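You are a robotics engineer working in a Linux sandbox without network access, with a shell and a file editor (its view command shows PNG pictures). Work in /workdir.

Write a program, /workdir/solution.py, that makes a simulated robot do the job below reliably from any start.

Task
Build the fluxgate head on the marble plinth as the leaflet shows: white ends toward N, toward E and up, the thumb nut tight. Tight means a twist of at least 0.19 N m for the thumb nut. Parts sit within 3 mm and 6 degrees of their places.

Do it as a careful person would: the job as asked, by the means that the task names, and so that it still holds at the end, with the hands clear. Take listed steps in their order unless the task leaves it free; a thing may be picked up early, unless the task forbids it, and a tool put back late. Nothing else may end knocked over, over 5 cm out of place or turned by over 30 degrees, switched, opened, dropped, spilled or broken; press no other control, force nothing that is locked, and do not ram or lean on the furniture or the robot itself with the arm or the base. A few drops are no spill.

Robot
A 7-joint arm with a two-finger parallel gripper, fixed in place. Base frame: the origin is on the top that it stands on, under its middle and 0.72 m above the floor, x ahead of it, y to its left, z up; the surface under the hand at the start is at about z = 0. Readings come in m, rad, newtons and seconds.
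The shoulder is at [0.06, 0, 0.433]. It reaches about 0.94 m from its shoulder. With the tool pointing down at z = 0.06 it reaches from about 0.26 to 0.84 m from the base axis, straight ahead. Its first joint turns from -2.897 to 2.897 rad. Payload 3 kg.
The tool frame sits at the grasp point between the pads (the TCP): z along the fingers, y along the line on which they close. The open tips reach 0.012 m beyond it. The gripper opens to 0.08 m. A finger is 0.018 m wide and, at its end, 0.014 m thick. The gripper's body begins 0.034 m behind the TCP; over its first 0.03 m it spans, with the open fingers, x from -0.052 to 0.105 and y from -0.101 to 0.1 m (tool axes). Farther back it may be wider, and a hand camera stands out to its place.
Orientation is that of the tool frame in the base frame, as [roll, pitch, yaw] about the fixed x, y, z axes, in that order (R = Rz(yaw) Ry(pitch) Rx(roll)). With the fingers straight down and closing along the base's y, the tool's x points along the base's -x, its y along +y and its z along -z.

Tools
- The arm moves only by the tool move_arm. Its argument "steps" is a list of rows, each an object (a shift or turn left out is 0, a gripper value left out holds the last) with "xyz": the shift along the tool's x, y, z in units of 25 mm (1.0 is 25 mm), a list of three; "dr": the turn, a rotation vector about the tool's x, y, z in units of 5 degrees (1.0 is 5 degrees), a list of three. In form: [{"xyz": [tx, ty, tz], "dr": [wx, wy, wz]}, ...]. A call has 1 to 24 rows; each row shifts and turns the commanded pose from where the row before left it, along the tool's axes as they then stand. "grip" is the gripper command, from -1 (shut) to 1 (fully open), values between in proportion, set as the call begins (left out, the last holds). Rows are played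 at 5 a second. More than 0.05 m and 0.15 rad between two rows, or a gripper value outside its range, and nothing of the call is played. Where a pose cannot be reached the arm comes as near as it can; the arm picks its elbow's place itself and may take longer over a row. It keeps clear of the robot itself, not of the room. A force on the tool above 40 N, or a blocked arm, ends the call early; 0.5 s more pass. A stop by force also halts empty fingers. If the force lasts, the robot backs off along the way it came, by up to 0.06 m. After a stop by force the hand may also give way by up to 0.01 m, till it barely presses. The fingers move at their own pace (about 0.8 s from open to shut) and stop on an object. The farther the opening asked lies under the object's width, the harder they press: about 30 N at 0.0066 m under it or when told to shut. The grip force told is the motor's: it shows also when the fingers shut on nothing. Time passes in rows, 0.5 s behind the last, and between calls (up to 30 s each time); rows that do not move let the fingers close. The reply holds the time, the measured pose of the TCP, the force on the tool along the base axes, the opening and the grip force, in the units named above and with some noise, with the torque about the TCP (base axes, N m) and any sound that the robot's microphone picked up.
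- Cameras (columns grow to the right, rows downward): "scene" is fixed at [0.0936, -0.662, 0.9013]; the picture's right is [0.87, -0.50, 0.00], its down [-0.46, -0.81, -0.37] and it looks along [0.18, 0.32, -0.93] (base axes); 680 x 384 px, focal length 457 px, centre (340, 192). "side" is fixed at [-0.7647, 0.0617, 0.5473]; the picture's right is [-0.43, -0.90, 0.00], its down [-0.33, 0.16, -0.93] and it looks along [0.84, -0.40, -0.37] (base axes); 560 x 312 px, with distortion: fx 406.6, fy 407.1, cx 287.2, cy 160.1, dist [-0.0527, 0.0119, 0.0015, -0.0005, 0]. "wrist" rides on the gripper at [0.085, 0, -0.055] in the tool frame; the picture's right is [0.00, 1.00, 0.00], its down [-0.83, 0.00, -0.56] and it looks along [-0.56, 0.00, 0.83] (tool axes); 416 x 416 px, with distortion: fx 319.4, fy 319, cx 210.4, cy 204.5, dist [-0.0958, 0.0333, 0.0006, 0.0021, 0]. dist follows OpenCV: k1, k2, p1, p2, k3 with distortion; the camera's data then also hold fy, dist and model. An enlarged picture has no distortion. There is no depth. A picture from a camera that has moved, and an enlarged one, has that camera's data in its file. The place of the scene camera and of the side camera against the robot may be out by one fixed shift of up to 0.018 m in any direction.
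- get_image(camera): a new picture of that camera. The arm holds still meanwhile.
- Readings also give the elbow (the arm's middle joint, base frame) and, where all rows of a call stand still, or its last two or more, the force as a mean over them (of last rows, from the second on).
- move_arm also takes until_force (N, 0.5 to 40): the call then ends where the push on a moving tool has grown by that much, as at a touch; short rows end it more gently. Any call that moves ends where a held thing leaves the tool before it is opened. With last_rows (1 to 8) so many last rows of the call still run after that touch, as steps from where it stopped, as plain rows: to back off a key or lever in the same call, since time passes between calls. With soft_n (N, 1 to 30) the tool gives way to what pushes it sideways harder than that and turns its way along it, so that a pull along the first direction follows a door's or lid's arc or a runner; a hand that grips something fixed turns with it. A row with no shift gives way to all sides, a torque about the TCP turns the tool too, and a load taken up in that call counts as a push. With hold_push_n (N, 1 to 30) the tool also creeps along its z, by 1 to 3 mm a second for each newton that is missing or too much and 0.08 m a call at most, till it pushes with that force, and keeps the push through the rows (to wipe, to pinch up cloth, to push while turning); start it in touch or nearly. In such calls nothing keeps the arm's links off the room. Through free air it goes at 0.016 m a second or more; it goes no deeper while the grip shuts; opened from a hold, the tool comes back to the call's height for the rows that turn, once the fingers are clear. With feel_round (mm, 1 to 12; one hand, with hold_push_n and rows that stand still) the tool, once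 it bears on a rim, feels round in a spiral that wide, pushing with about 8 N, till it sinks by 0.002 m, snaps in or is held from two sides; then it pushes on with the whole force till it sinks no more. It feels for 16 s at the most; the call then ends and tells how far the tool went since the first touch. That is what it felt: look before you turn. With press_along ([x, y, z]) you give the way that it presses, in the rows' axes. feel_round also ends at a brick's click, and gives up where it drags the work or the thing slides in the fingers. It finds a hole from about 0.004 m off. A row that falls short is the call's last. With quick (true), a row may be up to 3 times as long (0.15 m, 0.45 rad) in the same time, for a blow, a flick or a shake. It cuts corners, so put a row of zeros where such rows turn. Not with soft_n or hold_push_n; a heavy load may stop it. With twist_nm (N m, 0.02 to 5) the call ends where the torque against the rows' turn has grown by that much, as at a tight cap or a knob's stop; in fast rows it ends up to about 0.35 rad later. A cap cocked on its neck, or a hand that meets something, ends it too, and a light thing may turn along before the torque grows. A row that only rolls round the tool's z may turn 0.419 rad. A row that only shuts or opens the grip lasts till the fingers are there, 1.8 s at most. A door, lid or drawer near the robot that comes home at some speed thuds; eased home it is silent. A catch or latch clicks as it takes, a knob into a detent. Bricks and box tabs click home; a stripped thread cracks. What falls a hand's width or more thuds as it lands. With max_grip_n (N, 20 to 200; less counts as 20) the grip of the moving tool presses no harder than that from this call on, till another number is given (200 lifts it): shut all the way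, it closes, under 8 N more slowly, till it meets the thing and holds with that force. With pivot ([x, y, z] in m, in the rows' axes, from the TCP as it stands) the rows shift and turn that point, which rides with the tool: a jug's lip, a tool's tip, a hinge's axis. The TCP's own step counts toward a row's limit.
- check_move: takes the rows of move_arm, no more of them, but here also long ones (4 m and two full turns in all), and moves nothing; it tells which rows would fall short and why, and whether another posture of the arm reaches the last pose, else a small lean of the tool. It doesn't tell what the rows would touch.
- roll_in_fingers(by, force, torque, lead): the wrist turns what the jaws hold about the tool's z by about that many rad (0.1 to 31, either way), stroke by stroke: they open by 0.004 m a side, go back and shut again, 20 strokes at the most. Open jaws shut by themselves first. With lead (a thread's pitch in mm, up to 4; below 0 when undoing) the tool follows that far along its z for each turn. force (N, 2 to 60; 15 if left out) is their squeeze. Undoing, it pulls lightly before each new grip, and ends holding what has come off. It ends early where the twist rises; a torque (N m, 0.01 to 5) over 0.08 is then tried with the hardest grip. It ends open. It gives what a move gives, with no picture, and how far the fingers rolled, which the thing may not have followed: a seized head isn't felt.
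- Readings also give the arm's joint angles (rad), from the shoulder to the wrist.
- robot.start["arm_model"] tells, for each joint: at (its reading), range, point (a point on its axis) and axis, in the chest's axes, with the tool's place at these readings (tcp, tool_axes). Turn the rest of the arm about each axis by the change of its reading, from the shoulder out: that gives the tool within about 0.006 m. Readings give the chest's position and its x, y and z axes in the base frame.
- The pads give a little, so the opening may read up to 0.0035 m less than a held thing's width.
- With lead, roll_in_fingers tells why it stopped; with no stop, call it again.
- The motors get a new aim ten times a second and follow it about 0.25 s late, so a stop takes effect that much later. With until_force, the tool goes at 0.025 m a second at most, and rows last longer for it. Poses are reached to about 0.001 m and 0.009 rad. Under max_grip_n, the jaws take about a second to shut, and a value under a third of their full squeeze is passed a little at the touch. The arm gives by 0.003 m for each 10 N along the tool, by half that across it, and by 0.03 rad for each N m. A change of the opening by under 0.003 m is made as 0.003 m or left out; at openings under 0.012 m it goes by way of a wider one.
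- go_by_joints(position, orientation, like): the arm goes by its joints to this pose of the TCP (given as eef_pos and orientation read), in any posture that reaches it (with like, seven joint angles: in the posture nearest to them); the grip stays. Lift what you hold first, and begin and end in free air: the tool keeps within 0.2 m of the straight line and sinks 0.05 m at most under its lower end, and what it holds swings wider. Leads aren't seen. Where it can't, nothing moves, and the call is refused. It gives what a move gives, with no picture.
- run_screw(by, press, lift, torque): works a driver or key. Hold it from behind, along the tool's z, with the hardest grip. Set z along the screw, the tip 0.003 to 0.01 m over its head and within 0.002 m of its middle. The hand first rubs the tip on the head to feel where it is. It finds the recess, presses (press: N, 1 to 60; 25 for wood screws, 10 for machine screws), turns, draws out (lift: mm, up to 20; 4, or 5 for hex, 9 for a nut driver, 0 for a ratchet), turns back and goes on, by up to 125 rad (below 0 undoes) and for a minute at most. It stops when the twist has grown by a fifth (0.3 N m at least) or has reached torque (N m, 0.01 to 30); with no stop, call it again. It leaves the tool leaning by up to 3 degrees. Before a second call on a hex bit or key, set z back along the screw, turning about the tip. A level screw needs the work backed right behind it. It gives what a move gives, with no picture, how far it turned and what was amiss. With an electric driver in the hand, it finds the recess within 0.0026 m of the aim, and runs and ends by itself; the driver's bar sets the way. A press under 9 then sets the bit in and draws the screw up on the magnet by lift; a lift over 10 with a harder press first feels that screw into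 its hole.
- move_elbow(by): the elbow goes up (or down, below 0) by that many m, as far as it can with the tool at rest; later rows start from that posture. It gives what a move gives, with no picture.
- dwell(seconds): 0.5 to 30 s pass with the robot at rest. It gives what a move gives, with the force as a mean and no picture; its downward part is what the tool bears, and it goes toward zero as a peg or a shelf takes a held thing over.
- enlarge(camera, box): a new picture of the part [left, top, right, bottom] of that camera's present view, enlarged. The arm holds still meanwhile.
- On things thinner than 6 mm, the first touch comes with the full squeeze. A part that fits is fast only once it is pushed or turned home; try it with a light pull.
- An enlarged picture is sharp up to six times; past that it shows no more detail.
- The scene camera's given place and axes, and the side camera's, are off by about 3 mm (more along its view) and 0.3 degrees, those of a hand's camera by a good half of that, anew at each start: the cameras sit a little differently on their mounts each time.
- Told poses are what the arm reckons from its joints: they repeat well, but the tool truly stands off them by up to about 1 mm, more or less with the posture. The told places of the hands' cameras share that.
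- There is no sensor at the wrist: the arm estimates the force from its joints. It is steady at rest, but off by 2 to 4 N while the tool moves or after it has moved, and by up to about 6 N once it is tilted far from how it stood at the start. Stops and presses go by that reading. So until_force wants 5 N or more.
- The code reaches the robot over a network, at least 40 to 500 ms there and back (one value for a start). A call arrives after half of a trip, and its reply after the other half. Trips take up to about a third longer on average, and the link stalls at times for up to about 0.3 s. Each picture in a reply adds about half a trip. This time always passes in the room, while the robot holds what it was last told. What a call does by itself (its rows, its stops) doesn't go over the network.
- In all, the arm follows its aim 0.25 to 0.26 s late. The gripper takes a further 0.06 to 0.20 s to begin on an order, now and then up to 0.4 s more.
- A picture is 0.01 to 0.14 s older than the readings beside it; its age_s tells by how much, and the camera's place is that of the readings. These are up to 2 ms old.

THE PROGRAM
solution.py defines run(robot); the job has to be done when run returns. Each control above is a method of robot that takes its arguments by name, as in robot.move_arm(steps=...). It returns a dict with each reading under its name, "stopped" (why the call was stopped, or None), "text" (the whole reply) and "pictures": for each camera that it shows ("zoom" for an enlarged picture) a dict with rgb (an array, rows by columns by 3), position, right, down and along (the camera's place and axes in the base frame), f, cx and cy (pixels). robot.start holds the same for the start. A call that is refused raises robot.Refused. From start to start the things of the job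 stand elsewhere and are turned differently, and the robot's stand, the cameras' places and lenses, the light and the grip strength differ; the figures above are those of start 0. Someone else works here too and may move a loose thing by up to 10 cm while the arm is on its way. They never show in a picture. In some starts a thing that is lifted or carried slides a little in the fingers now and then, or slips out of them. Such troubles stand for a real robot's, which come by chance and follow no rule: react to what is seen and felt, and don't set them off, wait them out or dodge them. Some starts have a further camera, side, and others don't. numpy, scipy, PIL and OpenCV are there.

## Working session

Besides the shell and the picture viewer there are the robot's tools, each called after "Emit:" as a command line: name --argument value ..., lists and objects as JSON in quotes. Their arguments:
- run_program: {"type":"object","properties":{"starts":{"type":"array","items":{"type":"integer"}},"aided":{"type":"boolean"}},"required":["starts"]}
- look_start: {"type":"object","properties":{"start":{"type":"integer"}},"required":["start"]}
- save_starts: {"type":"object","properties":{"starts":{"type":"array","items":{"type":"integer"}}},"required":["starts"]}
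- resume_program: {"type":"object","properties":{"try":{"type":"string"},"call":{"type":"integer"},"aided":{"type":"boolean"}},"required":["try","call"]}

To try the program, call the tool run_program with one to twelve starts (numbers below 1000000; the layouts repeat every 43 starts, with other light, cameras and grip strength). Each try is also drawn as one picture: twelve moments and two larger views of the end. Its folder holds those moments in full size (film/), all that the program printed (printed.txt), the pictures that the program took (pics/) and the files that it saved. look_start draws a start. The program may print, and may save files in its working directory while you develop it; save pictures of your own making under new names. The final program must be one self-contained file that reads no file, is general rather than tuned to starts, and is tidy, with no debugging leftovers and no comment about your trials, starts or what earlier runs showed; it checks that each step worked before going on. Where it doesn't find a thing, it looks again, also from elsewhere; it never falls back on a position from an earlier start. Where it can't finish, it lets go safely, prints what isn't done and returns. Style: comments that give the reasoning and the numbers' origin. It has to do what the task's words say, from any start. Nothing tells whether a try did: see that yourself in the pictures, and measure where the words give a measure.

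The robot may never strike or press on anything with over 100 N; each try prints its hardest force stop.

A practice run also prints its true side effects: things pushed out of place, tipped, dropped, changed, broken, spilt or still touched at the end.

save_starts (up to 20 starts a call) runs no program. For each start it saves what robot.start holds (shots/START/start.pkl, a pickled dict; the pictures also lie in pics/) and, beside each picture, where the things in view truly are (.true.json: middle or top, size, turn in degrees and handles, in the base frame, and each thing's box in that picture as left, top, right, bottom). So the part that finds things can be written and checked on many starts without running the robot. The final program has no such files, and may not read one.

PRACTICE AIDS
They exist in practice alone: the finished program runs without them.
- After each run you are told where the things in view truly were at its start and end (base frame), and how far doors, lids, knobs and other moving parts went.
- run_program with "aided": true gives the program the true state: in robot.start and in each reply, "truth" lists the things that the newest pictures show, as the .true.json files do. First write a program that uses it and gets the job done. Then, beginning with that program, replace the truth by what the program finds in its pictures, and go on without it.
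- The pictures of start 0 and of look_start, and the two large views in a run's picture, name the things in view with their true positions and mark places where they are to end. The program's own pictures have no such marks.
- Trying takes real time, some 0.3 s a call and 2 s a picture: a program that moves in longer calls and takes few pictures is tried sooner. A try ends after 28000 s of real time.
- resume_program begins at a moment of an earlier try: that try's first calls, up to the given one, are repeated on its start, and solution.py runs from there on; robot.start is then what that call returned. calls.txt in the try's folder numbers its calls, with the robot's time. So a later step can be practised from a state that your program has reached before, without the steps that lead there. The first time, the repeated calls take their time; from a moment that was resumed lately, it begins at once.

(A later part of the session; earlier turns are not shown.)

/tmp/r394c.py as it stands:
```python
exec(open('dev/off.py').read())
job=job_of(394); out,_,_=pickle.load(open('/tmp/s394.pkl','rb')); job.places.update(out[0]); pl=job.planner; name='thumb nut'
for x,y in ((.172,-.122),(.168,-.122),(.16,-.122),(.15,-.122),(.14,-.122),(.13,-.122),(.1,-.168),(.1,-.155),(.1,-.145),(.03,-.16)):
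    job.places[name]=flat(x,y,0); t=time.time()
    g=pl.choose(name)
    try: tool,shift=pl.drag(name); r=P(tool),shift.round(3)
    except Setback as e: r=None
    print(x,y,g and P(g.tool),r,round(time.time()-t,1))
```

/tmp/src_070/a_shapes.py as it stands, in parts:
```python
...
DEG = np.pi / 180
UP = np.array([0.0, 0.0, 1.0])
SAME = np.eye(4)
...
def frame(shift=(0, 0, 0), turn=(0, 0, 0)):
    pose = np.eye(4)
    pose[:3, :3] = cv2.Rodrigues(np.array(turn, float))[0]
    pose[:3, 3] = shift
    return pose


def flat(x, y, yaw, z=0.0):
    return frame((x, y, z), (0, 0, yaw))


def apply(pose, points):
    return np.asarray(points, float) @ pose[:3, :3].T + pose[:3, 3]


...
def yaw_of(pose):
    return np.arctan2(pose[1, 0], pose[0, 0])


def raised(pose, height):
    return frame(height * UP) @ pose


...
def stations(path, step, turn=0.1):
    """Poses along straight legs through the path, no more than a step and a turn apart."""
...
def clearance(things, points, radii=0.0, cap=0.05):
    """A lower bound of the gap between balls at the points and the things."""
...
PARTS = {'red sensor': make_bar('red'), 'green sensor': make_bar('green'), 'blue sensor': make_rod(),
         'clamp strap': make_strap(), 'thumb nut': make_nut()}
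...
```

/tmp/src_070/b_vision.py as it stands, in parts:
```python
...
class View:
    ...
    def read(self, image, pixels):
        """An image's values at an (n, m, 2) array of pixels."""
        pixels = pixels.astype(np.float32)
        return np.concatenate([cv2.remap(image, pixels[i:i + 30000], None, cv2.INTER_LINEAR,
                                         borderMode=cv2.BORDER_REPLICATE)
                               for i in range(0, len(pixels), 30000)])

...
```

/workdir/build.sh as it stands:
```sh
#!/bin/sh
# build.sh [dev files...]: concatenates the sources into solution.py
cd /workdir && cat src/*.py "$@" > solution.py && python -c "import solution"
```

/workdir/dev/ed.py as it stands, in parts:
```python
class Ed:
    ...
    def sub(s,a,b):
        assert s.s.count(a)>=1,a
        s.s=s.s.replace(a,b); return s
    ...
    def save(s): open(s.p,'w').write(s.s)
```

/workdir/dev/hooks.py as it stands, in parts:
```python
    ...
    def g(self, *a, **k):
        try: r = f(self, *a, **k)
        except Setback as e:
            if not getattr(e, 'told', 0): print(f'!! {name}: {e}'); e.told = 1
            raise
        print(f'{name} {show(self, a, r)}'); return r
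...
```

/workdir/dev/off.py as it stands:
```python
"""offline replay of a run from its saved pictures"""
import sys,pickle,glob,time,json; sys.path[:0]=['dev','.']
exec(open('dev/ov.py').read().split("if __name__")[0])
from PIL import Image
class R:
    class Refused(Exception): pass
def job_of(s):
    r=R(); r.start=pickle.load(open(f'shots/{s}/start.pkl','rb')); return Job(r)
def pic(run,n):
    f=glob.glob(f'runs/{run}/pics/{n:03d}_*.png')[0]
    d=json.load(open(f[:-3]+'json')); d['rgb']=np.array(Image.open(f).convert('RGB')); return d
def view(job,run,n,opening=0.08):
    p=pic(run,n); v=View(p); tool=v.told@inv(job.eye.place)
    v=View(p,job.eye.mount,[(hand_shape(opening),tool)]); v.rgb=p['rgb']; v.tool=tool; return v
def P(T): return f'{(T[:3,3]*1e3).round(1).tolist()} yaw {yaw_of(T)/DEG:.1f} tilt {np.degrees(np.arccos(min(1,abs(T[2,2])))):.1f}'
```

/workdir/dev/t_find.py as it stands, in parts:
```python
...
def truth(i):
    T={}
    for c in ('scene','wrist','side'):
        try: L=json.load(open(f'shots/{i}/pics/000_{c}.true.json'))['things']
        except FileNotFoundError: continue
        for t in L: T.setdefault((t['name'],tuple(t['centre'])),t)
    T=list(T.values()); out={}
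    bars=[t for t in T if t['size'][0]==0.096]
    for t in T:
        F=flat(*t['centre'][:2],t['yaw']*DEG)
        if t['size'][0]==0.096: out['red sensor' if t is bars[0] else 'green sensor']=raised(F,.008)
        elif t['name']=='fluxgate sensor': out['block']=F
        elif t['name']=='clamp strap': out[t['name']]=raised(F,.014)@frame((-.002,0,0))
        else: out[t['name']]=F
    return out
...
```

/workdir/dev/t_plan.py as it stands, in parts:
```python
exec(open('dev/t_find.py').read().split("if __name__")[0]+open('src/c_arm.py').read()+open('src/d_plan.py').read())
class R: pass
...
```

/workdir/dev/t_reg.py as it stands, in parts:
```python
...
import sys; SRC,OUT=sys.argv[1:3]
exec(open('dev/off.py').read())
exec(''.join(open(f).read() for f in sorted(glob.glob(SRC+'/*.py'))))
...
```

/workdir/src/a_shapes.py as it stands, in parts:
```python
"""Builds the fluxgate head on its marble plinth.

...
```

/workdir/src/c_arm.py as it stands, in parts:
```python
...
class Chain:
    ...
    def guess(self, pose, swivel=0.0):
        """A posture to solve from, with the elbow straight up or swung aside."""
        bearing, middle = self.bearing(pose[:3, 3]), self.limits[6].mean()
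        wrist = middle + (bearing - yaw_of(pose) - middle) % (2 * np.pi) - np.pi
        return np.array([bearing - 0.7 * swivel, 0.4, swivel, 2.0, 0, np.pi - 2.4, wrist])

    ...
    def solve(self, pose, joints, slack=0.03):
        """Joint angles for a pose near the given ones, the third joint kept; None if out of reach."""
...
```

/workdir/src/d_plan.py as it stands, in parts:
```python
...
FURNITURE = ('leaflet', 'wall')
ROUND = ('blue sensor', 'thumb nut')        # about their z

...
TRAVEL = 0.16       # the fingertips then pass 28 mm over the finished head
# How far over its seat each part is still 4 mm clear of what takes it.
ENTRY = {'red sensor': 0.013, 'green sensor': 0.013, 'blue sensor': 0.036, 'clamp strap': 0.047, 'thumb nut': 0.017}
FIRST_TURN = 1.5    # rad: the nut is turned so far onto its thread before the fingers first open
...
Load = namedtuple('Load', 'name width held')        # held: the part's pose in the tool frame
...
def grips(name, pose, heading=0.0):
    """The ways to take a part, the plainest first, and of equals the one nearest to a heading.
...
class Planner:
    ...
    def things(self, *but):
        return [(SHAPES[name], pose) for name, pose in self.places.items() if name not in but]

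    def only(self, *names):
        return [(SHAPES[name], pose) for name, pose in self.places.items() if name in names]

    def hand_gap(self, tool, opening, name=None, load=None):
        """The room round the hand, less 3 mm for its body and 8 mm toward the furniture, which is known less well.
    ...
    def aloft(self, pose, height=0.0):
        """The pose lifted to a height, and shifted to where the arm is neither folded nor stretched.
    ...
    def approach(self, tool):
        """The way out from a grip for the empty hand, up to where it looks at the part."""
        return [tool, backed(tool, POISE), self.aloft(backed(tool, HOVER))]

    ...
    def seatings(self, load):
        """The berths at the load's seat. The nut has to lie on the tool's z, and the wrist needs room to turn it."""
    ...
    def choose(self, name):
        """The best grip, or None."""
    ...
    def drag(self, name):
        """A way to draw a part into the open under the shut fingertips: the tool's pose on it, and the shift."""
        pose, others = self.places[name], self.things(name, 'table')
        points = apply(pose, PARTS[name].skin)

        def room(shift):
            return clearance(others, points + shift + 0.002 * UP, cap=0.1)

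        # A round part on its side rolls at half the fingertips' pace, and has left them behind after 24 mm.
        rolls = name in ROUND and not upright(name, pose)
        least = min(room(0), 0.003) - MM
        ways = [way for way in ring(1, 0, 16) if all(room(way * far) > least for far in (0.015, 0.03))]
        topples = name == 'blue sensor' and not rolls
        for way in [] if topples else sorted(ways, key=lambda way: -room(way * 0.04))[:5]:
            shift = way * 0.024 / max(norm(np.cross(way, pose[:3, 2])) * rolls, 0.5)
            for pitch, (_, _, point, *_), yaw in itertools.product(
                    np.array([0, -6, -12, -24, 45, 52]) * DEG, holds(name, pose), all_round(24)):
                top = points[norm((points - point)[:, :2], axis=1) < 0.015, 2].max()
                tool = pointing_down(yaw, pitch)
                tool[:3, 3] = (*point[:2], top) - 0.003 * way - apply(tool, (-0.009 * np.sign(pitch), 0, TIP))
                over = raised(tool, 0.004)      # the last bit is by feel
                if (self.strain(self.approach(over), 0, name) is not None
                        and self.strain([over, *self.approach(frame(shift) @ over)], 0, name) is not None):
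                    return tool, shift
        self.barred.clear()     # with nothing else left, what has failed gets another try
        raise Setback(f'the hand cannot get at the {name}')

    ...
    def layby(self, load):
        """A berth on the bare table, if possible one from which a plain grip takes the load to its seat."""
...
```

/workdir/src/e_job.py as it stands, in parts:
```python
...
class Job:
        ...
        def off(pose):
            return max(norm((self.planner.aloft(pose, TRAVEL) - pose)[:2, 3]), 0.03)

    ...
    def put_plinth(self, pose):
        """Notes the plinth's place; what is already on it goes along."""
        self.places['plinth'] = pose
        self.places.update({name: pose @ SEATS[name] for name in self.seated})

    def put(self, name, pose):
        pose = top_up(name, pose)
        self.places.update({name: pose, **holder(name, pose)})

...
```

```bash
cd /workdir && grep -E "^(choose|match|play|draw_out|set_aside|pick|Once|!!)" runs/072_start394/trace.txt | head -22 | cut -c1-190
```

```text
choose thumb nut NONE
match thumb nut [167.3, -121.9, 0.3] yaw 3.5 tilt 7.5
choose thumb nut NONE
play err [0.9, 0.3, -0.2] t=395.0 [167.9, -123.3, 35.8] yaw 149.9 tilt 44.9 F=[-1.8, -1.3, 0.0] w=0.0 
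play err [0.4, -0.4, 4.2] t=397.6 [167.4, -124.0, 28.2] yaw 149.9 tilt 44.9 F=[-0.2, 0.4, 1.3] w=0.0 stopped in row 8: the force on the tool changed by as much as was asked; the commanded po
play err [-2.1, -0.2, -0.3] t=401.8 [213.3, -124.2, 27.9] yaw 149.8 tilt 45.0 F=[-4.1, -2.8, 7.4] w=0.0 
play err [0.3, 0.0, -1.0] t=404.4 [259.7, -150.4, 80.0] yaw 149.8 tilt 44.8 F=[-1.4, -0.7, -2.1] w=0.0 
play err [0.0, 0.0, -0.5] t=408.5 [259.8, -150.4, 159.5] yaw 149.9 tilt 44.7 F=[-1.8, -0.8, -2.0] w=0.08 
match thumb nut [212.0, -123.0, 0.5] yaw 121.4 tilt 2.0
draw_out === thumb nut True real 491s
choose thumb nut cost 0.8 [212.3, -123.0, 17.1] yaw -0.0 tilt 12.0 x 0 o 0.04
play err [-0.6, 0.5, -0.7] t=443.9 [217.1, -122.5, 41.8] yaw 0.2 tilt 12.0 F=[-2.1, -0.2, 0.2] w=0.0399 
match thumb nut [213.0, -123.1, 0.4] yaw 122.3 tilt 2.0
play err [-0.2, 0.4, -0.4] t=447.4 [217.7, -122.6, 38.2] yaw 0.2 tilt 12.1 F=[-0.2, -1.0, 0.9] w=0.0399 
play err [0.3, -0.4, 0.2] t=450.0 [213.6, -123.4, 17.3] yaw -0.2 tilt 11.8 F=[-0.9, -0.1, 1.9] w=0.0399 
play err [0.1, 0.6, -0.3] t=453.9 [213.4, -122.4, 36.8] yaw 0.3 tilt 12.0 F=[-1.6, 0.0, -1.0] w=0.025 
play err [-0.4, -0.5, 0.4] t=456.2 [256.4, -142.5, 91.3] yaw -0.2 tilt 11.9 F=[-2.5, 0.1, -2.4] w=0.025 
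pick === thumb nut  real 525s
play err [-0.5, 0.7, 0.4] t=463.0 [325.9, -183.4, 160.4] yaw -0.2 tilt 11.9 F=[-0.3, 0.0, -2.4] w=0.025 
play err [0.8, -1.2, 4.1] t=478.3 [514.7, -163.8, 17.5] yaw -60.0 tilt 10.4 F=[-0.1, -0.3, -0.7] w=0.025 stopped in row 24: the force on the tool changed by as much as was asked; the command
play err [-0.4, 0.7, -0.6] t=482.8 [514.4, -163.2, 83.9] yaw -60.0 tilt 10.4 F=[-1.0, -0.6, -1.9] w=0.031 
set_aside ===   real 560s
```

```bash
cd /workdir && ./build.sh && cut -c1-220 dev/scn.py; ls dev; nproc
```

```text
"""recorded trouble scenes: scene(start) -> arm, places, planner, name"""
import sys,pickle,glob,time,re; sys.path[:0]=['dev','.']
exec(''.join(open(f).read() for f in sorted(glob.glob('src/*.py'))))
class R: pass
def scene(s, run='021'):
    r=R(); r.start=pickle.load(open(f'shots/{s}/start.pkl','rb')); arm=Arm(r)
    F={f['n']:f for f in pickle.load(open(f'runs/{run}_start{s}/fits.pkl','rb'))}
    L=open(f'runs/{run}_start{s}/trace.txt').read().split('\n')
    k=next(i for i,l in enumerate(L) if 'cannot get at' in l or 'no place to lay' in l)
    m=[l for l in L[:k] if l.startswith('match') and 'None' not in l][-1]
    pos=np.array(eval(re.search(r'\[.*?\]',m)[0]))/1e3
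    n=max(int(re.search(r'#(\d+)',l)[1]) for l in L[:k] if 'fit#' in l)
    f=next(F[i] for i in range(n,0,-1) if norm(F[i]['result'][0][:3,3]-pos)<2e-4)
    pl={'table':SAME,**{a:b for a,b in f['others']}}; pl['wall']=pl['leaflet']; pl[f['name']]=f['result'][0]
    t=[l for l in L[:k] if re.search(r't=[\d.]+ \[',l)][-1]; m=re.search(r't=[\d.]+ (\[.*?\]) yaw ([-\d.]+)',t)
    arm.pose=frame(np.array(eval(m[1]))/1e3)@pointing_down(float(m[2])*DEG); arm.joints=arm.chain.solve(arm.pose,arm.chain.guess(arm.pose),-1)
    return arm,pl,Planner(arm,pl),f['name']
if __name__=='__main__':
    for s in (44,49,51,54,61):
        arm,pl,P,n=scene(s); I=inv(pl['leaflet'])
        print(s,n,list(pl)); T=I@pl[n]; print('  part in leaflet',(T[:3,3]*1e3).round(),'x',T[:3,0].round(2),'z',T[:3,2].round(2),'gap',{k:round(clearance(P.only(k),apply(pl[n],PARTS[n].skin))*1e3) for k in pl if k!=n})
base.py
chk.py
drops.py
ed.py
exp_head.py
hooks.py
leaf.py
leaf_med.npy
meas.py
meas2.py
meas3.py
mkresume.py
off.py
ov.py
pl.pkl
refit.py
resume.py
resume021.py
scn.py
slips.py
t_dense.py
t_find.py
t_flip.py
t_gap.py
t_hand.py
t_leaf.py
t_leaf2.py
t_load.py
t_look.py
t_lying.py
t_plan.py
t_reg.py
t_scn.py
t_spot.py
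t_tight.py
t_wall.py
t_why.py
vis0.py
x_elbow.py
x_leaf.py
x_twist.py
2
```

Emit:
save_starts --starts '[20,21,22,23,24,25,26,27,28,29,30,31,32,33,34,35,36,37,38,39]'

```text
shots/20: start.pkl, pics/000_scene.true.json, pics/000_wrist.true.json, pics/000_side.true.json
shots/21: start.pkl, pics/000_scene.true.json, pics/000_wrist.true.json, pics/000_side.true.json
shots/22: start.pkl, pics/000_scene.true.json, pics/000_wrist.true.json, pics/000_side.true.json
shots/23: start.pkl, pics/000_scene.true.json, pics/000_wrist.true.json, pics/000_side.true.json
shots/24: start.pkl, pics/000_scene.true.json, pics/000_wrist.true.json, pics/000_side.true.json
shots/25: start.pkl, pics/000_scene.true.json, pics/000_wrist.true.json, pics/000_side.true.json
shots/26: start.pkl, pics/000_scene.true.json, pics/000_wrist.true.json, pics/000_side.true.json
shots/27: start.pkl, pics/000_scene.true.json, pics/000_wrist.true.json, pics/000_side.true.json
shots/28: start.pkl, pics/000_scene.true.json, pics/000_wrist.true.json, pics/000_side.true.json
shots/29: start.pkl, pics/000_scene.true.json, pics/000_wrist.true.json, pics/000_side.true.json
shots/30: start.pkl, pics/000_scene.true.json, pics/000_wrist.true.json, pics/000_side.true.json
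shots/31: start.pkl, pics/000_scene.true.json, pics/000_wrist.true.json, pics/000_side.true.json
shots/32: start.pkl, pics/000_scene.true.json, pics/000_wrist.true.json, pics/000_side.true.json
shots/33: start.pkl, pics/000_scene.true.json, pics/000_wrist.true.json, pics/000_side.true.json
shots/34: start.pkl, pics/000_scene.true.json, pics/000_wrist.true.json, pics/000_side.true.json
shots/35: start.pkl, pics/000_scene.true.json, pics/000_wrist.true.json, pics/000_side.true.json
shots/36: start.pkl, pics/000_scene.true.json, pics/000_wrist.true.json, pics/000_side.true.json
shots/37: start.pkl, pics/000_scene.true.json, pics/000_wrist.true.json, pics/000_side.true.json
shots/38: start.pkl, pics/000_scene.true.json, pics/000_wrist.true.json, pics/000_side.true.json
shots/39: start.pkl, pics/000_scene.true.json, pics/000_wrist.true.json, pics/000_side.true.json
```

```bash
cd /workdir && cat > dev/t_moved.py <<'E'
"""Monte Carlo: a part moved by up to 10 cm; is there a grip or a drag, a berth and a route?"""
exec(open('dev/off.py').read())
lay={}
for d in glob.glob('shots/*'):
    s=int(d.split('/')[1])
    for f in glob.glob(d+'/pics/*.true.json'):
        t=json.load(open(f)); t=t if isinstance(t,list) else t.get('things',t)
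        L=lay.setdefault(s%43,{'s':s})
        bars=[x for x in t if x['name']=='fluxgate sensor' and x['centre'][2]<.02]
        if len(bars)==2: L['red sensor'],L['green sensor']=bars
        for x in t:
            n={'marble plinth':'plinth','fluxgate sensor':'blue sensor' if x['centre'][2]>.02 else None}.get(x['name'],x['name'])
            if n: L[n]=x
Z={'plinth':0,'leaflet':0,'red sensor':.008,'green sensor':.008,'blue sensor':.005,'clamp strap':.014,'thumb nut':0}
full={k:v for k,v in lay.items() if all(n in v for n in Z)}
part,parts,N=map(int,sys.argv[1:4]); print(sorted(full))
rng=np.random.default_rng(part); tot=0; bad=[]
for k in sorted(full)[part::parts]:
    L=full[k]; job=job_of(L['s']); pl=job.planner
    base={n:raised(flat(*L[n]['centre'][:2],L[n]['yaw']*DEG),Z[n]) for n in Z}
    for i,name in enumerate(PARTS):
        if name in ('blue sensor','clamp strap'): continue
        for _ in range(N):
            job.places.clear(); job.places.update(table=SAME,stand=SAME,leaflet=base['leaflet'],wall=base['leaflet'])
            for n in PARTS: job.put(n,base[n])
            job.seated=list(PARTS)[:i]; job.put_plinth(base['plinth'])
            for _ in range(30):
                a=rng.uniform(0,6.28); r=rng.uniform(.04,.1)
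                pose=frame((r*np.cos(a),r*np.sin(a),0))@base[name]@flat(0,0,rng.uniform(-.5,.5))
                pts=apply(pose,PARTS[name].skin)
                if min(clearance(pl.things(name,'table'),pts+UP*z) for z in (0,.07))>0.002: break
            else: continue
            job.put(name,pose); tot+=1; g=pl.choose(name); res='ok'
            try:
                if g is None: pl.drag(name); res='drag'
                else:
                    load=Load(name,g.width,g.held); del job.places[name]
                    if not pl.seatings(load): pl.layby(load); res='layby'
            except Setback as e:
                res=str(e); job.put(name,pose); bad.append((L['s'],name,dict(job.places)))
            if res not in ('ok','layby'): print(k,name,P(pose),res,{n:round(clearance(pl.only(n),pts)*1e3) for n in job.places if n not in (name,'table') and clearance(pl.only(n),pts)<.04},flush=True)
print('total',tot,'bad',len(bad)); pickle.dump(bad,open(f'/tmp/bad{part}.pkl','wb'))
E
(timeout 560 python dev/t_moved.py 0 2 8 > /tmp/mv0.txt 2>&1 &  timeout 560 python dev/t_moved.py 1 2 8 > /tmp/mv1.txt 2>&1; wait); cat /tmp/mv0.txt /tmp/mv1.txt | cut -c1-170
```

```text
[1, 2, 4, 6, 7, 8, 10, 11, 12, 13, 15, 17, 19, 20, 26, 28, 29, 30, 31, 32, 33, 34, 38, 39, 40, 42]
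1 thumb nut [894.9, 76.6, 0.0] yaw -122.8 tilt 0.0 the hand cannot get at the thumb nut {}
1 thumb nut [865.5, 199.1, 0.0] yaw -72.7 tilt 0.0 drag {}
1 thumb nut [888.2, 141.1, 0.0] yaw -88.4 tilt 0.0 the hand cannot get at the thumb nut {}
12 thumb nut [620.4, 627.9, 0.0] yaw 158.2 tilt 0.0 the hand cannot get at the thumb nut {}
12 thumb nut [625.0, 638.5, 0.0] yaw 158.1 tilt 0.0 the hand cannot get at the thumb nut {}
15 red sensor [533.1, 79.7, 8.0] yaw 147.8 tilt 0.0 drag {'plinth': 2}
15 green sensor [368.8, 308.5, 8.0] yaw 169.0 tilt 0.0 drag {'leaflet': 7}
15 green sensor [390.1, 293.6, 8.0] yaw -176.9 tilt 0.0 drag {'leaflet': 17}
```

```bash
cd /workdir && cat /tmp/mv0.txt | head -3; ps aux --sort=-%cpu | head -4 | cut -c1-150; cat > /tmp/far.py <<'E'
exec(open('dev/off.py').read())
job=job_of(1); pl=job.planner; name='thumb nut'; print(job.arm.chain.shoulder)
job.places['plinth']=flat(.643,.069,-176*DEG)
job.places[name]=flat(.895,.077,0)
for g in grips(name,job.places[name]):
    pitch=np.degrees(np.arcsin(g.tool[2,0])); roll=np.degrees(np.arcsin(g.tool[2,1]))
    if abs(roll)>1 or abs(yaw_of(g.tool))>.3 or pitch<20: continue
    path=pl.approach(g.tool); path=[*path,pl.aloft(path[-1],TRAVEL)]
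    gaps=[round(min(pl.hand_gap(p,g.opening,name) for p in [a,*stations([a,b],.015,.15)])*1e3,1) for a,b in zip(path,path[1:])]
    *across, along = apply(inv(g.tool), pl.chain.shoulder) + 0.21 * UP
    j=pl.chain.solve(g.tool,pl.chain.guess(g.tool),slack=-1)
    print(round(yaw_of(g.tool)/DEG),round(pitch),gaps,np.hypot(norm(across) - 0.088, along).round(3), j if j is None else j.round(2))
E
OMP_NUM_THREADS=1 python /tmp/far.py | sed 's/np.float64//g'
```

```text
[1, 2, 4, 6, 7, 8, 10, 11, 12, 13, 15, 17, 19, 20, 26, 28, 29, 30, 31, 32, 33, 34, 38, 39, 40, 42]
1 thumb nut [894.9, 76.6, 0.0] yaw -122.8 tilt 0.0 the hand cannot get at the thumb nut {}
1 thumb nut [865.5, 199.1, 0.0] yaw -72.7 tilt 0.0 drag {}
USER       PID %CPU %MEM    VSZ   RSS TTY      STAT START   TIME COMMAND
root      7454  0.4  0.0      0     0 ?        I    07:38   1:23 [kdamond.0]
root         1  0.3  0.3  66392 14084 ?        S<Ll Jan03   3:22 /process_api --firecracker-init --addr 0.0.0.0:2024 --max-ws-buffer-size 32768 --bloc
[6.00e-02 1.00e-04 4.33e-01]
0 24 [(3.0), (26.8), 50.0] 0.721 None
15 24 [(3.0), (26.8), 50.0] 0.722 None
-15 24 [(3.0), (26.8), 50.0] 0.724 None
0 35 [(3.0), (24.3), 50.0] 0.71 [ 0.08  1.59  0.    0.75 -0.23  0.2  -2.86]
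15 35 [(3.0), (24.3), 50.0] 0.71 [ 0.11  1.59  0.    0.73  0.39  0.24 -3.65]
-15 35 [(3.0), (24.3), 50.0] 0.712 [ 0.08  1.61  0.    0.66 -0.6   0.35 -2.28]
0 45 [(3.0), (21.4), (39.0)] 0.709 [ 0.03  1.66  0.    0.68 -0.71  0.03 -2.41]
15 45 [(3.0), (21.4), (38.9)] 0.708 [ 0.16  1.65  0.    0.65  0.92  0.09 -4.13]
-15 45 [(3.0), (21.4), (40.3)] 0.708 [ 0.05  1.62  0.    0.65 -1.11  0.25 -1.81]
```

```bash
cd /workdir && export OMP_NUM_THREADS=1 OPENBLAS_NUM_THREADS=1; (timeout 1500 python dev/t_moved.py 0 2 6 > /tmp/mv0.txt 2>&1 &  timeout 1500 python dev/t_moved.py 1 2 6 > /tmp/mv1.txt 2>&1; wait); cat /tmp/mv0.txt /tmp/mv1.txt | cut -c1-170
```

```text
Still running in the background as job /tmp/bash_jobs.1000/449dfca13d4e (pid 12409).
```

```bash
cat /tmp/mv0.txt /tmp/mv1.txt | cut -c1-170; ps aux --sort=-%cpu | head -4 | cut -c1-150; free -m; which py-spy
```

```text
[1, 2, 4, 6, 7, 8, 10, 11, 12, 13, 15, 17, 19, 20, 26, 28, 29, 30, 31, 32, 33, 34, 38, 39, 40, 42]
1 thumb nut [868.3, 167.8, 0.0] yaw -70.5 tilt 0.0 drag {}
7 red sensor [364.6, -271.9, 8.0] yaw -176.4 tilt 0.0 drag {'plinth': 11}
12 thumb nut [628.4, 618.6, 0.0] yaw 151.9 tilt 0.0 the hand cannot get at the thumb nut {}
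26 thumb nut [604.0, 703.1, 0.0] yaw -65.3 tilt 0.0 the hand cannot get at the thumb nut {}
26 thumb nut [570.8, 709.5, 0.0] yaw -44.0 tilt 0.0 the hand cannot get at the thumb nut {}
26 thumb nut [592.1, 694.6, 0.0] yaw -29.9 tilt 0.0 the hand cannot get at the thumb nut {}
26 thumb nut [596.6, 716.7, 0.0] yaw -27.3 tilt 0.0 the hand cannot get at the thumb nut {}
[1, 2, 4, 6, 7, 8, 10, 11, 12, 13, 15, 17, 19, 20, 26, 28, 29, 30, 31, 32, 33, 34, 38, 39, 40, 42]
6 thumb nut [563.0, 88.4, 0.0] yaw -10.7 tilt 0.0 drag {'block': 6}
13 red sensor [378.7, -261.0, 8.0] yaw 119.3 tilt 0.0 drag {'leaflet': 2}
32 red sensor [434.2, 439.4, 8.0] yaw -160.0 tilt 0.0 drag {'leaflet': 5}
32 thumb nut [587.8, 518.1, 0.0] yaw -71.2 tilt 0.0 drag {'leaflet': 19}
34 green sensor [306.9, 505.9, 8.0] yaw -147.0 tilt 0.0 drag {'leaflet': 18, 'plinth': 22}
34 thumb nut [620.7, 655.7, 0.0] yaw -130.3 tilt 0.0 the hand cannot get at the thumb nut {}
34 thumb nut [625.4, 652.4, 0.0] yaw -167.4 tilt 0.0 the hand cannot get at the thumb nut {}
USER       PID %CPU %MEM    VSZ   RSS TTY      STAT START   TIME COMMAND
               total        used        free      shared  buff/cache   available
Mem:            3984         469        3414          13         344        3514
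Swap:              0           0           0which: no py-spy in (/usr/local/sbin:/usr/local/bin:/usr/sbin:/usr/bin:/sbin:/bin)
```

```bash
sleep 120; tail -3 /tmp/mv0.txt /tmp/mv1.txt 2>/dev/null | cut -c1-150 || true; tail -n 3 /tmp/mv0.txt | cut -c1-150; tail -n 3 /tmp/mv1.txt | cut -c1-150; kill -- -$(cat /tmp/bash_jobs.1000/449dfca13d4e/pid) 2>/dev/null; cd /workdir && ./build.sh && awk 'length>120' src/*.py; cp -r src /tmp/src_073
```

```text
38 green sensor [-54.4, -175.3, 8.0] yaw 178.0 tilt 0.0 drag {}
40 green sensor [412.2, -239.9, 8.0] yaw 163.3 tilt 0.0 drag {'leaflet': 17, 'block': 40}
40 green sensor [439.8, -232.4, 8.0] yaw 147.4 tilt 0.0 drag {'leaflet': 6, 'block': 34}
34 thumb nut [625.4, 652.4, 0.0] yaw -167.4 tilt 0.0 the hand cannot get at the thumb nut {}
34 thumb nut [557.3, 671.6, 0.0] yaw -159.9 tilt 0.0 the hand cannot get at the thumb nut {'leaflet': 14, 'block': 23}
42 green sensor [196.8, -483.5, 8.0] yaw 99.7 tilt 0.0 drag {'plinth': 11}
```

Emit:
run_program --starts '[395,396,397,398,399,400,401,402,403,404,405,406]'

```text
start 395: the program ran to its end; ended at 477 s after 227 calls; force stops 0; side effects: none; picture: runs/074_start395/film.png
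truly, at the start (base frame, m): marble plinth middle [0.204, 0.352, 0.05], turned -81.0 degrees; fluxgate sensor middle [0.336, 0.156, 0.008], turned -10.0 degrees; fluxgate sensor middle [0.287, 0.107, 0.008], turned -22.0 degrees; fluxgate sensor middle [0.296, 0.499, 0.043], turned 89.0 degrees; clamp strap middle [0.36, 0.565, 0.019], turned 163.0 degrees; thumb nut middle [0.251, 0.577, 0.007], turned 90.0 degrees; leaflet middle [-0.012, 0.536, 0.133], turned 68.0 degrees; sensor block middle [0.296, 0.499, 0.01], turned 89.0 degrees; strap rest middle [0.362, 0.564, 0.007], turned 163.0 degrees
truly, at the end (base frame, m): marble plinth middle [0.203, 0.352, 0.05], turned -80.0 degrees; fluxgate sensor middle [0.203, 0.352, 0.052], turned 10.0 degrees; fluxgate sensor middle [0.203, 0.352, 0.069], turned -81.0 degrees; fluxgate sensor middle [0.243, 0.325, 0.082], turned 84.0 degrees; clamp strap middle [0.205, 0.351, 0.082], turned -35.0 degrees; thumb nut middle [0.164, 0.38, 0.093], turned 87.0 degrees; leaflet middle [-0.012, 0.536, 0.133], turned 68.0 degrees; sensor block middle [0.296, 0.499, 0.01], turned 89.0 degrees; strap rest middle [0.362, 0.564, 0.007], turned 163.0 degrees
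Once more: the clamp strap has slid in the fingers, or the plinth has shifted.
The head is built and the thumb nut is tight.

start 396: the program ran to its end; ended at 619 s after 269 calls; force stops 0; side effects: none; picture: runs/074_start396/film.png
truly, at the start (base frame, m): marble plinth middle [0.27, -0.275, 0.05], turned -123.0 degrees; fluxgate sensor middle [0.131, -0.178, 0.008], turned -36.0 degrees; fluxgate sensor middle [0.011, -0.238, 0.008], turned -125.0 degrees; fluxgate sensor middle [0.461, -0.321, 0.043], turned -39.0 degrees; clamp strap middle [0.374, -0.491, 0.019], turned 44.0 degrees; thumb nut middle [0.248, -0.11, 0.007], turned 87.0 degrees; leaflet middle [0.477, -0.106, 0.133], turned -41.0 degrees; sensor block middle [0.461, -0.321, 0.01], turned -39.0 degrees; strap rest middle [0.372, -0.492, 0.007], turned 44.0 degrees
truly, at the end (base frame, m): marble plinth middle [0.27, -0.275, 0.05], turned -123.0 degrees; fluxgate sensor middle [0.27, -0.275, 0.052], turned -32.0 degrees; fluxgate sensor middle [0.27, -0.274, 0.069], turned -123.0 degrees; fluxgate sensor middle [0.28, -0.322, 0.082], turned -60.0 degrees; clamp strap middle [0.27, -0.277, 0.082], turned -78.0 degrees; thumb nut middle [0.26, -0.228, 0.093], turned -76.0 degrees; sensor block middle [0.461, -0.321, 0.01], turned -39.0 degrees; leaflet middle [0.477, -0.106, 0.133], turned -41.0 degrees; strap rest middle [0.372, -0.492, 0.007], turned 44.0 degrees
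The head is built and the thumb nut is tight.

start 397: the program ran to its end; ended at 569 s after 243 calls; force stops 0; side effects: none; picture: runs/074_start397/film.png
truly, at the start (base frame, m): marble plinth middle [0.29, -0.297, 0.05], turned -46.0 degrees; fluxgate sensor middle [0.201, -0.098, 0.008], turned -162.0 degrees; fluxgate sensor middle [0.141, -0.254, 0.008], turned -123.0 degrees; fluxgate sensor middle [0.459, -0.299, 0.043], turned -16.0 degrees; clamp strap middle [0.572, -0.33, 0.019], turned 46.0 degrees; thumb nut middle [0.407, -0.395, 0.007], turned 94.0 degrees; leaflet middle [0.452, -0.04, 0.133], turned -33.0 degrees
truly, at the end (base frame, m): marble plinth middle [0.29, -0.296, 0.05], turned -46.0 degrees; fluxgate sensor middle [0.289, -0.296, 0.052], turned 44.0 degrees; fluxgate sensor middle [0.29, -0.296, 0.069], turned -46.0 degrees; fluxgate sensor middle [0.338, -0.297, 0.082], turned -31.0 degrees; clamp strap middle [0.292, -0.297, 0.082], turned -1.0 degrees; thumb nut middle [0.242, -0.295, 0.093], turned 66.0 degrees; sensor block middle [0.459, -0.3, 0.01], turned -16.0 degrees; leaflet middle [0.452, -0.04, 0.133], turned -33.0 degrees; strap rest middle [0.571, -0.331, 0.007], turned 46.0 degrees
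The head is built and the thumb nut is tight.

start 398: the program ran to its end; ended at 515 s after 239 calls; force stops 0; side effects: none; picture: runs/074_start398/film.png
truly, at the start (base frame, m): marble plinth middle [0.569, 0.142, 0.05], turned -82.0 degrees; fluxgate sensor middle [0.499, -0.037, 0.008], turned -171.0 degrees; fluxgate sensor middle [0.355, 0.0, 0.008], turned -67.0 degrees; fluxgate sensor middle [0.765, 0.06, 0.043], turned 25.0 degrees; clamp strap middle [0.82, 0.187, 0.019], turned 60.0 degrees; thumb nut middle [0.632, -0.072, 0.007], turned 0.0 degrees; sensor block middle [0.765, 0.06, 0.01], turned 25.0 degrees
truly, at the end (base frame, m): marble plinth middle [0.569, 0.142, 0.05], turned -82.0 degrees; fluxgate sensor middle [0.569, 0.142, 0.052], turned 8.0 degrees; fluxgate sensor middle [0.569, 0.142, 0.069], turned -82.0 degrees; fluxgate sensor middle [0.608, 0.113, 0.082], turned 33.0 degrees; clamp strap middle [0.57, 0.141, 0.082], turned -37.0 degrees; thumb nut middle [0.531, 0.171, 0.093], turned 15.0 degrees; leaflet middle [0.522, 0.373, 0.133], turned 1.0 degrees; sensor block middle [0.765, 0.06, 0.01], turned 25.0 degrees; strap rest middle [0.819, 0.185, 0.007], turned 60.0 degrees
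The head is built and the thumb nut is tight.

start 399: the program ran to its end; ended at 1396 s after 607 calls; force stops 0; side effects: none; picture: runs/074_start399/film.png
truly, at the start (base frame, m): marble plinth middle [0.376, 0.406, 0.05], turned -77.0 degrees; fluxgate sensor middle [0.236, 0.329, 0.008], turned 158.0 degrees; fluxgate sensor middle [0.329, 0.148, 0.008], turned -158.0 degrees; fluxgate sensor middle [0.536, 0.477, 0.043], turned 43.0 degrees; clamp strap middle [0.652, 0.455, 0.019], turned 146.0 degrees; thumb nut middle [0.595, 0.596, 0.007], turned 162.0 degrees
truly, at the end (base frame, m): marble plinth middle [0.376, 0.406, 0.05], turned -77.0 degrees; fluxgate sensor middle [0.376, 0.406, 0.052], turned 13.0 degrees; fluxgate sensor middle [0.376, 0.406, 0.069], turned -77.0 degrees; fluxgate sensor middle [0.417, 0.38, 0.082], turned 42.0 degrees; clamp strap middle [0.378, 0.406, 0.082], turned -32.0 degrees; thumb nut middle [0.679, 0.608, 0.007], turned 163.0 degrees; strap rest middle [0.654, 0.454, 0.007], turned 146.0 degrees; sensor block middle [0.536, 0.477, 0.01], turned 43.0 degrees
Once more: the thumb nut has moved.
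Once more: the hand cannot get at the thumb nut.
Once more: the hand cannot get at the thumb nut.
Once more: the hand cannot get at the thumb nut.
Once more: the hand cannot get at the thumb nut.
Once more: the hand cannot get at the thumb nut.
Once more: the hand cannot get at the thumb nut.
Once more: the hand cannot get at the thumb nut.
Once more: the hand cannot get at the thumb nut.
Once more: the hand cannot get at the thumb nut.
Once more: the hand cannot get at the thumb nut.
Once more: the hand cannot get at the thumb nut.
Once more: the hand cannot get at the thumb nut.
Once more: the hand cannot get at the thumb nut.
Once more: the hand cannot get at the thumb nut.
Once more: the hand cannot get at the thumb nut.
Once more: the hand cannot get at the thumb nut.
Once more: the hand cannot get at the thumb nut.
Once more: the hand cannot get at the thumb nut.
Once more: the hand cannot get at the thumb nut.
Once more: the hand cannot get at the thumb nut.
Once more: the hand cannot get at the thumb nut.
Once more: the hand cannot get at the thumb nut.
Once more: the hand cannot get at the thumb nut.
Once more: the hand cannot get at the thumb nut.
Once more: the hand cannot get at the thumb nut.
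Once more: the hand cannot get at the thumb nut.
Once more: the hand cannot get at the thumb nut.
Once more: the hand cannot get at the thumb nut.
Once more: the hand cannot get at the thumb nut.
Stopped: the thumb nut could not be put in.
Not done: thumb nut.

start 400: the program ran to its end; ended at 530 s after 247 calls; force stops 0; side effects: none; picture: runs/074_start400/film.png
truly, at the start (base frame, m): marble plinth middle [0.224, -0.444, 0.05], turned 88.0 degrees; fluxgate sensor middle [0.391, -0.333, 0.008], turned 116.0 degrees; fluxgate sensor middle [0.041, -0.333, 0.008], turned -98.0 degrees; fluxgate sensor middle [0.352, -0.538, 0.043], turned -45.0 degrees; clamp strap middle [0.483, -0.55, 0.019], turned 13.0 degrees; thumb nut middle [0.388, -0.625, 0.007], turned -74.0 degrees; leaflet middle [0.45, -0.168, 0.133], turned -55.0 degrees; sensor block middle [0.352, -0.538, 0.01], turned -45.0 degrees; strap rest middle [0.481, -0.55, 0.007], turned 13.0 degrees
truly, at the end (base frame, m): marble plinth middle [0.224, -0.444, 0.05], turned 88.0 degrees; fluxgate sensor middle [0.223, -0.443, 0.052], turned 178.0 degrees; fluxgate sensor middle [0.224, -0.444, 0.069], turned 88.0 degrees; fluxgate sensor middle [0.191, -0.409, 0.082], turned -63.0 degrees; clamp strap middle [0.223, -0.443, 0.082], turned 133.0 degrees; thumb nut middle [0.257, -0.479, 0.093], turned -101.0 degrees; sensor block middle [0.351, -0.538, 0.01], turned -45.0 degrees; strap rest middle [0.481, -0.55, 0.007], turned 13.0 degrees; leaflet middle [0.45, -0.168, 0.133], turned -55.0 degrees
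The head is built and the thumb nut is tight.

start 401: the program ran to its end; ended at 529 s after 242 calls; force stops 0; side effects: none; picture: runs/074_start401/film.png
truly, at the start (base frame, m): marble plinth middle [0.336, 0.408, 0.05], turned -39.0 degrees; fluxgate sensor middle [0.457, 0.205, 0.008], turned -99.0 degrees; fluxgate sensor middle [0.226, 0.283, 0.008], turned -100.0 degrees; fluxgate sensor middle [0.51, 0.398, 0.043], turned 16.0 degrees; clamp strap middle [0.55, 0.545, 0.019], turned 153.0 degrees; thumb nut middle [0.457, 0.305, 0.007], turned 130.0 degrees; sensor block middle [0.51, 0.398, 0.01], turned 16.0 degrees; leaflet middle [0.232, 0.622, 0.133], turned 40.0 degrees; strap rest middle [0.552, 0.544, 0.007], turned 153.0 degrees
truly, at the end (base frame, m): marble plinth middle [0.335, 0.408, 0.05], turned -39.0 degrees; fluxgate sensor middle [0.335, 0.408, 0.052], turned 51.0 degrees; fluxgate sensor middle [0.336, 0.407, 0.069], turned -39.0 degrees; fluxgate sensor middle [0.383, 0.413, 0.082], turned 20.0 degrees; clamp strap middle [0.337, 0.407, 0.082], turned 6.0 degrees; thumb nut middle [0.287, 0.403, 0.093], turned 141.0 degrees; leaflet middle [0.232, 0.622, 0.133], turned 40.0 degrees; sensor block middle [0.51, 0.398, 0.01], turned 16.0 degrees; strap rest middle [0.552, 0.544, 0.007], turned 153.0 degrees
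Once more: the red sensor has moved.
The head is built and the thumb nut is tight.

start 402: the program ran to its end; ended at 498 s after 228 calls; force stops 0; side effects: none; picture: runs/074_start402/film.png
truly, at the start (base frame, m): marble plinth middle [0.458, 0.008, 0.05], turned -142.0 degrees; fluxgate sensor middle [0.512, 0.152, 0.008], turned 169.0 degrees; fluxgate sensor middle [0.342, 0.249, 0.008], turned 176.0 degrees; fluxgate sensor middle [0.614, 0.134, 0.043], turned -18.0 degrees; clamp strap middle [0.751, 0.17, 0.019], turned 111.0 degrees; thumb nut middle [0.469, 0.214, 0.007], turned -84.0 degrees; sensor block middle [0.614, 0.134, 0.01], turned -18.0 degrees; leaflet middle [0.505, 0.415, 0.133], turned -5.0 degrees; strap rest middle [0.751, 0.168, 0.007], turned 111.0 degrees
truly, at the end (base frame, m): marble plinth middle [0.4, 0.035, 0.05], turned -144.0 degrees; fluxgate sensor middle [0.4, 0.035, 0.052], turned -54.0 degrees; fluxgate sensor middle [0.4, 0.035, 0.069], turned -144.0 degrees; fluxgate sensor middle [0.393, -0.012, 0.082], turned -28.0 degrees; clamp strap middle [0.4, 0.033, 0.082], turned -99.0 degrees; thumb nut middle [0.407, 0.083, 0.093], turned -154.0 degrees; sensor block middle [0.614, 0.134, 0.01], turned -18.0 degrees; leaflet middle [0.505, 0.415, 0.133], turned -5.0 degrees; strap rest middle [0.751, 0.168, 0.007], turned 111.0 degrees
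Once more: the plinth was not where it had been.
The head is built and the thumb nut is tight.

start 403: the program ran to its end; ended at 688 s after 289 calls; force stops 0; side effects: none; picture: runs/074_start403/film.png
truly, at the start (base frame, m): marble plinth middle [0.19, -0.449, 0.05], turned 130.0 degrees; fluxgate sensor middle [-0.021, -0.369, 0.008], turned 166.0 degrees; fluxgate sensor middle [0.077, -0.305, 0.008], turned 63.0 degrees; fluxgate sensor middle [0.293, -0.547, 0.043], turned -71.0 degrees; clamp strap middle [0.181, -0.651, 0.019], turned 12.0 degrees; thumb nut middle [0.392, -0.621, 0.007], turned 16.0 degrees
truly, at the end (base frame, m): marble plinth middle [0.19, -0.449, 0.05], turned 130.0 degrees; fluxgate sensor middle [0.19, -0.449, 0.052], turned -140.0 degrees; fluxgate sensor middle [0.19, -0.449, 0.069], turned 130.0 degrees; fluxgate sensor middle [0.142, -0.445, 0.082], turned -92.0 degrees; clamp strap middle [0.188, -0.448, 0.082], turned 175.0 degrees; thumb nut middle [0.238, -0.453, 0.093], turned -12.0 degrees; sensor block middle [0.293, -0.547, 0.01], turned -71.0 degrees; leaflet middle [0.339, -0.228, 0.133], turned -65.0 degrees; strap rest middle [0.179, -0.651, 0.007], turned 12.0 degrees
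Once more: the hand did not get through: stopped in row 1: the held thing left the tool; the commanded pose is now the measured one.
Once more: the thumb nut has moved.
The head is built and the thumb nut is tight.

start 404: the program ran to its end; ended at 617 s after 254 calls; force stops 0; side effects: none; picture: runs/074_start404/film.png
truly, at the start (base frame, m): marble plinth middle [0.244, -0.273, 0.05], turned -77.0 degrees; fluxgate sensor middle [0.016, -0.248, 0.008], turned 78.0 degrees; fluxgate sensor middle [0.131, -0.372, 0.008], turned -38.0 degrees; fluxgate sensor middle [0.363, -0.412, 0.043], turned -34.0 degrees; clamp strap middle [0.437, -0.339, 0.019], turned 43.0 degrees; thumb nut middle [0.3, -0.46, 0.007], turned 125.0 degrees; sensor block middle [0.363, -0.412, 0.01], turned -34.0 degrees; strap rest middle [0.435, -0.341, 0.007], turned 43.0 degrees; leaflet middle [0.48, -0.105, 0.133], turned -38.0 degrees
truly, at the end (base frame, m): marble plinth middle [0.244, -0.272, 0.05], turned -77.0 degrees; fluxgate sensor middle [0.244, -0.272, 0.052], turned 13.0 degrees; fluxgate sensor middle [0.244, -0.272, 0.069], turned -77.0 degrees; fluxgate sensor middle [0.285, -0.299, 0.082], turned -37.0 degrees; clamp strap middle [0.245, -0.274, 0.082], turned -32.0 degrees; thumb nut middle [0.203, -0.247, 0.093], turned 109.0 degrees; sensor block middle [0.363, -0.412, 0.01], turned -34.0 degrees; strap rest middle [0.435, -0.341, 0.007], turned 43.0 degrees; leaflet middle [0.48, -0.105, 0.133], turned -38.0 degrees
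Once more: the green sensor has moved.
The head is built and the thumb nut is tight.

start 405: the program ran to its end; ended at 542 s after 224 calls; force stops 0; side effects: none; picture: runs/074_start405/film.png
truly, at the start (base frame, m): marble plinth middle [0.533, 0.069, 0.05], turned 3.0 degrees; fluxgate sensor middle [0.368, 0.124, 0.008], turned -94.0 degrees; fluxgate sensor middle [0.461, 0.237, 0.008], turned -143.0 degrees; fluxgate sensor middle [0.644, 0.224, 0.043], turned -21.0 degrees; clamp strap middle [0.753, 0.236, 0.019], turned 77.0 degrees; thumb nut middle [0.26, 0.11, 0.007], turned -177.0 degrees; sensor block middle [0.644, 0.224, 0.01], turned -21.0 degrees; leaflet middle [0.311, 0.412, 0.133], turned 1.0 degrees; strap rest middle [0.752, 0.234, 0.007], turned 77.0 degrees
truly, at the end (base frame, m): marble plinth middle [0.532, 0.069, 0.05], turned 3.0 degrees; fluxgate sensor middle [0.533, 0.068, 0.052], turned 92.0 degrees; fluxgate sensor middle [0.533, 0.069, 0.069], turned 2.0 degrees; fluxgate sensor middle [0.565, 0.104, 0.082], turned -34.0 degrees; clamp strap middle [0.534, 0.07, 0.082], turned 47.0 degrees; thumb nut middle [0.5, 0.033, 0.093], turned 68.0 degrees; sensor block middle [0.644, 0.223, 0.01], turned -21.0 degrees; strap rest middle [0.752, 0.234, 0.007], turned 77.0 degrees; leaflet middle [0.311, 0.412, 0.133], turned 1.0 degrees
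The head is built and the thumb nut is tight.

start 406: the program ran to its end; ended at 492 s after 219 calls; force stops 0; side effects: none; picture: runs/074_start406/film.png
truly, at the start (base frame, m): marble plinth middle [0.359, -0.261, 0.05], turned -33.0 degrees; fluxgate sensor middle [0.22, -0.47, 0.008], turned -16.0 degrees; fluxgate sensor middle [0.207, -0.396, 0.008], turned 153.0 degrees; fluxgate sensor middle [0.481, -0.365, 0.043], turned -9.0 degrees; clamp strap middle [0.573, -0.401, 0.019], turned 34.0 degrees; thumb nut middle [0.49, -0.473, 0.007], turned 130.0 degrees; sensor block middle [0.481, -0.365, 0.01], turned -9.0 degrees; strap rest middle [0.572, -0.402, 0.007], turned 34.0 degrees; leaflet middle [0.402, -0.027, 0.133], turned -29.0 degrees
truly, at the end (base frame, m): marble plinth middle [0.359, -0.26, 0.05], turned -33.0 degrees; fluxgate sensor middle [0.36, -0.26, 0.052], turned 57.0 degrees; fluxgate sensor middle [0.36, -0.26, 0.069], turned -33.0 degrees; fluxgate sensor middle [0.406, -0.25, 0.082], turned -13.0 degrees; clamp strap middle [0.361, -0.26, 0.082], turned 12.0 degrees; thumb nut middle [0.312, -0.27, 0.093], turned 131.0 degrees; sensor block middle [0.481, -0.365, 0.01], turned -9.0 degrees; leaflet middle [0.402, -0.027, 0.133], turned -29.0 degrees; strap rest middle [0.572, -0.402, 0.007], turned 34.0 degrees
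The head is built and the thumb nut is tight.
```

```bash
cd /workdir && cat > /tmp/pf.py <<'E'
import json,glob,numpy as np
lay={}
for f in glob.glob('shots/*/pics/*.true.json'):
    s=int(f.split('/')[1])%43; t=json.load(open(f)); t=t if isinstance(t,list) else t.get('things',t)
    for x in t:
        if x['name']=='thumb nut': lay[s]=np.array(x['centre'][:2])-[.06,0]
print(len(lay),sorted([(round(float(np.linalg.norm(v)),2),k) for k,v in lay.items()])[-12:])
rng=np.random.default_rng(0); a=rng.uniform(0,6.283,4000); r=rng.uniform(.05,.1,4000); d=np.c_[r*np.cos(a),r*np.sin(a)]
for lim in (.83,.85,.86,.88): print(lim,np.mean([(np.linalg.norm(v+d,axis=1)>lim).mean() for v in lay.values()]).round(4))
E
python /tmp/pf.py; n=$(ls -d runs/0{55,59,60,61,62,70,74}_* | wc -l); echo $n; for p in 'thumb nut' 'red sensor' 'green sensor' 'blue sensor' 'clamp strap'; do echo $p $(grep -l "$p has moved" runs/0{55,59,60,61,62,70,74}_*/printed.txt | wc -l); done; grep -l "left the tool" runs/0{55,59,60,61,62,70,74}_*/printed.txt | wc -l
```

```text
42 [(0.65, 32), (0.65, 42), (0.66, 27), (0.66, 30), (0.7, 16), (0.71, 13), (0.71, 33), (0.75, 22), (0.76, 1), (0.77, 34), (0.8, 12), (0.81, 26)]
0.83 0.0258
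0.85 0.0153
0.86 0.0108
0.88 0.0043
82
thumb nut 5
red sensor 8
green sensor 6
blue sensor 0
clamp strap 0
28
```

```bash
cd /workdir && python - <<'E'
import sys; sys.path.insert(0,'dev')
from ed import Ed
e=Ed('src/d_plan.py')
e.sub('np.array([0, -6, -12, -24, 45, 52])','np.array([0, -6, -12, -24, 35, 45, 52])')
e.sub('''the tool's pose on it, and the shift."""
''','''the tool's pose on it, and the shift.

        With the camera's side lifted, the fingertips reach far out, or a little under the arm's plate.
        """
''').save()
E
./build.sh && awk 'length>120' src/*.py; python -m pyflakes solution.py 2>&1 | head; OMP_NUM_THREADS=1 python /tmp/r394c.py | head -4; rm -rf /tmp/src_075; cp -r src /tmp/src_075
```

```text
python3.13: No module named pyflakes
0.172 -0.122 None ('[168.5, -121.9, 28.0] yaw 165.0 tilt 35.0', array([0.048, 0.   , 0.   ])) 0.4
0.168 -0.122 None ('[164.5, -121.9, 28.0] yaw 165.0 tilt 35.0', array([0.048, 0.   , 0.   ])) 0.4
0.16 -0.122 None ('[156.5, -122.0, 28.0] yaw 180.0 tilt 35.0', array([0.048, 0.   , 0.   ])) 0.4
0.15 -0.122 None ('[149.1, -122.0, 27.8] yaw 180.0 tilt 45.0', array([0.048, 0.   , 0.   ])) 0.4
```

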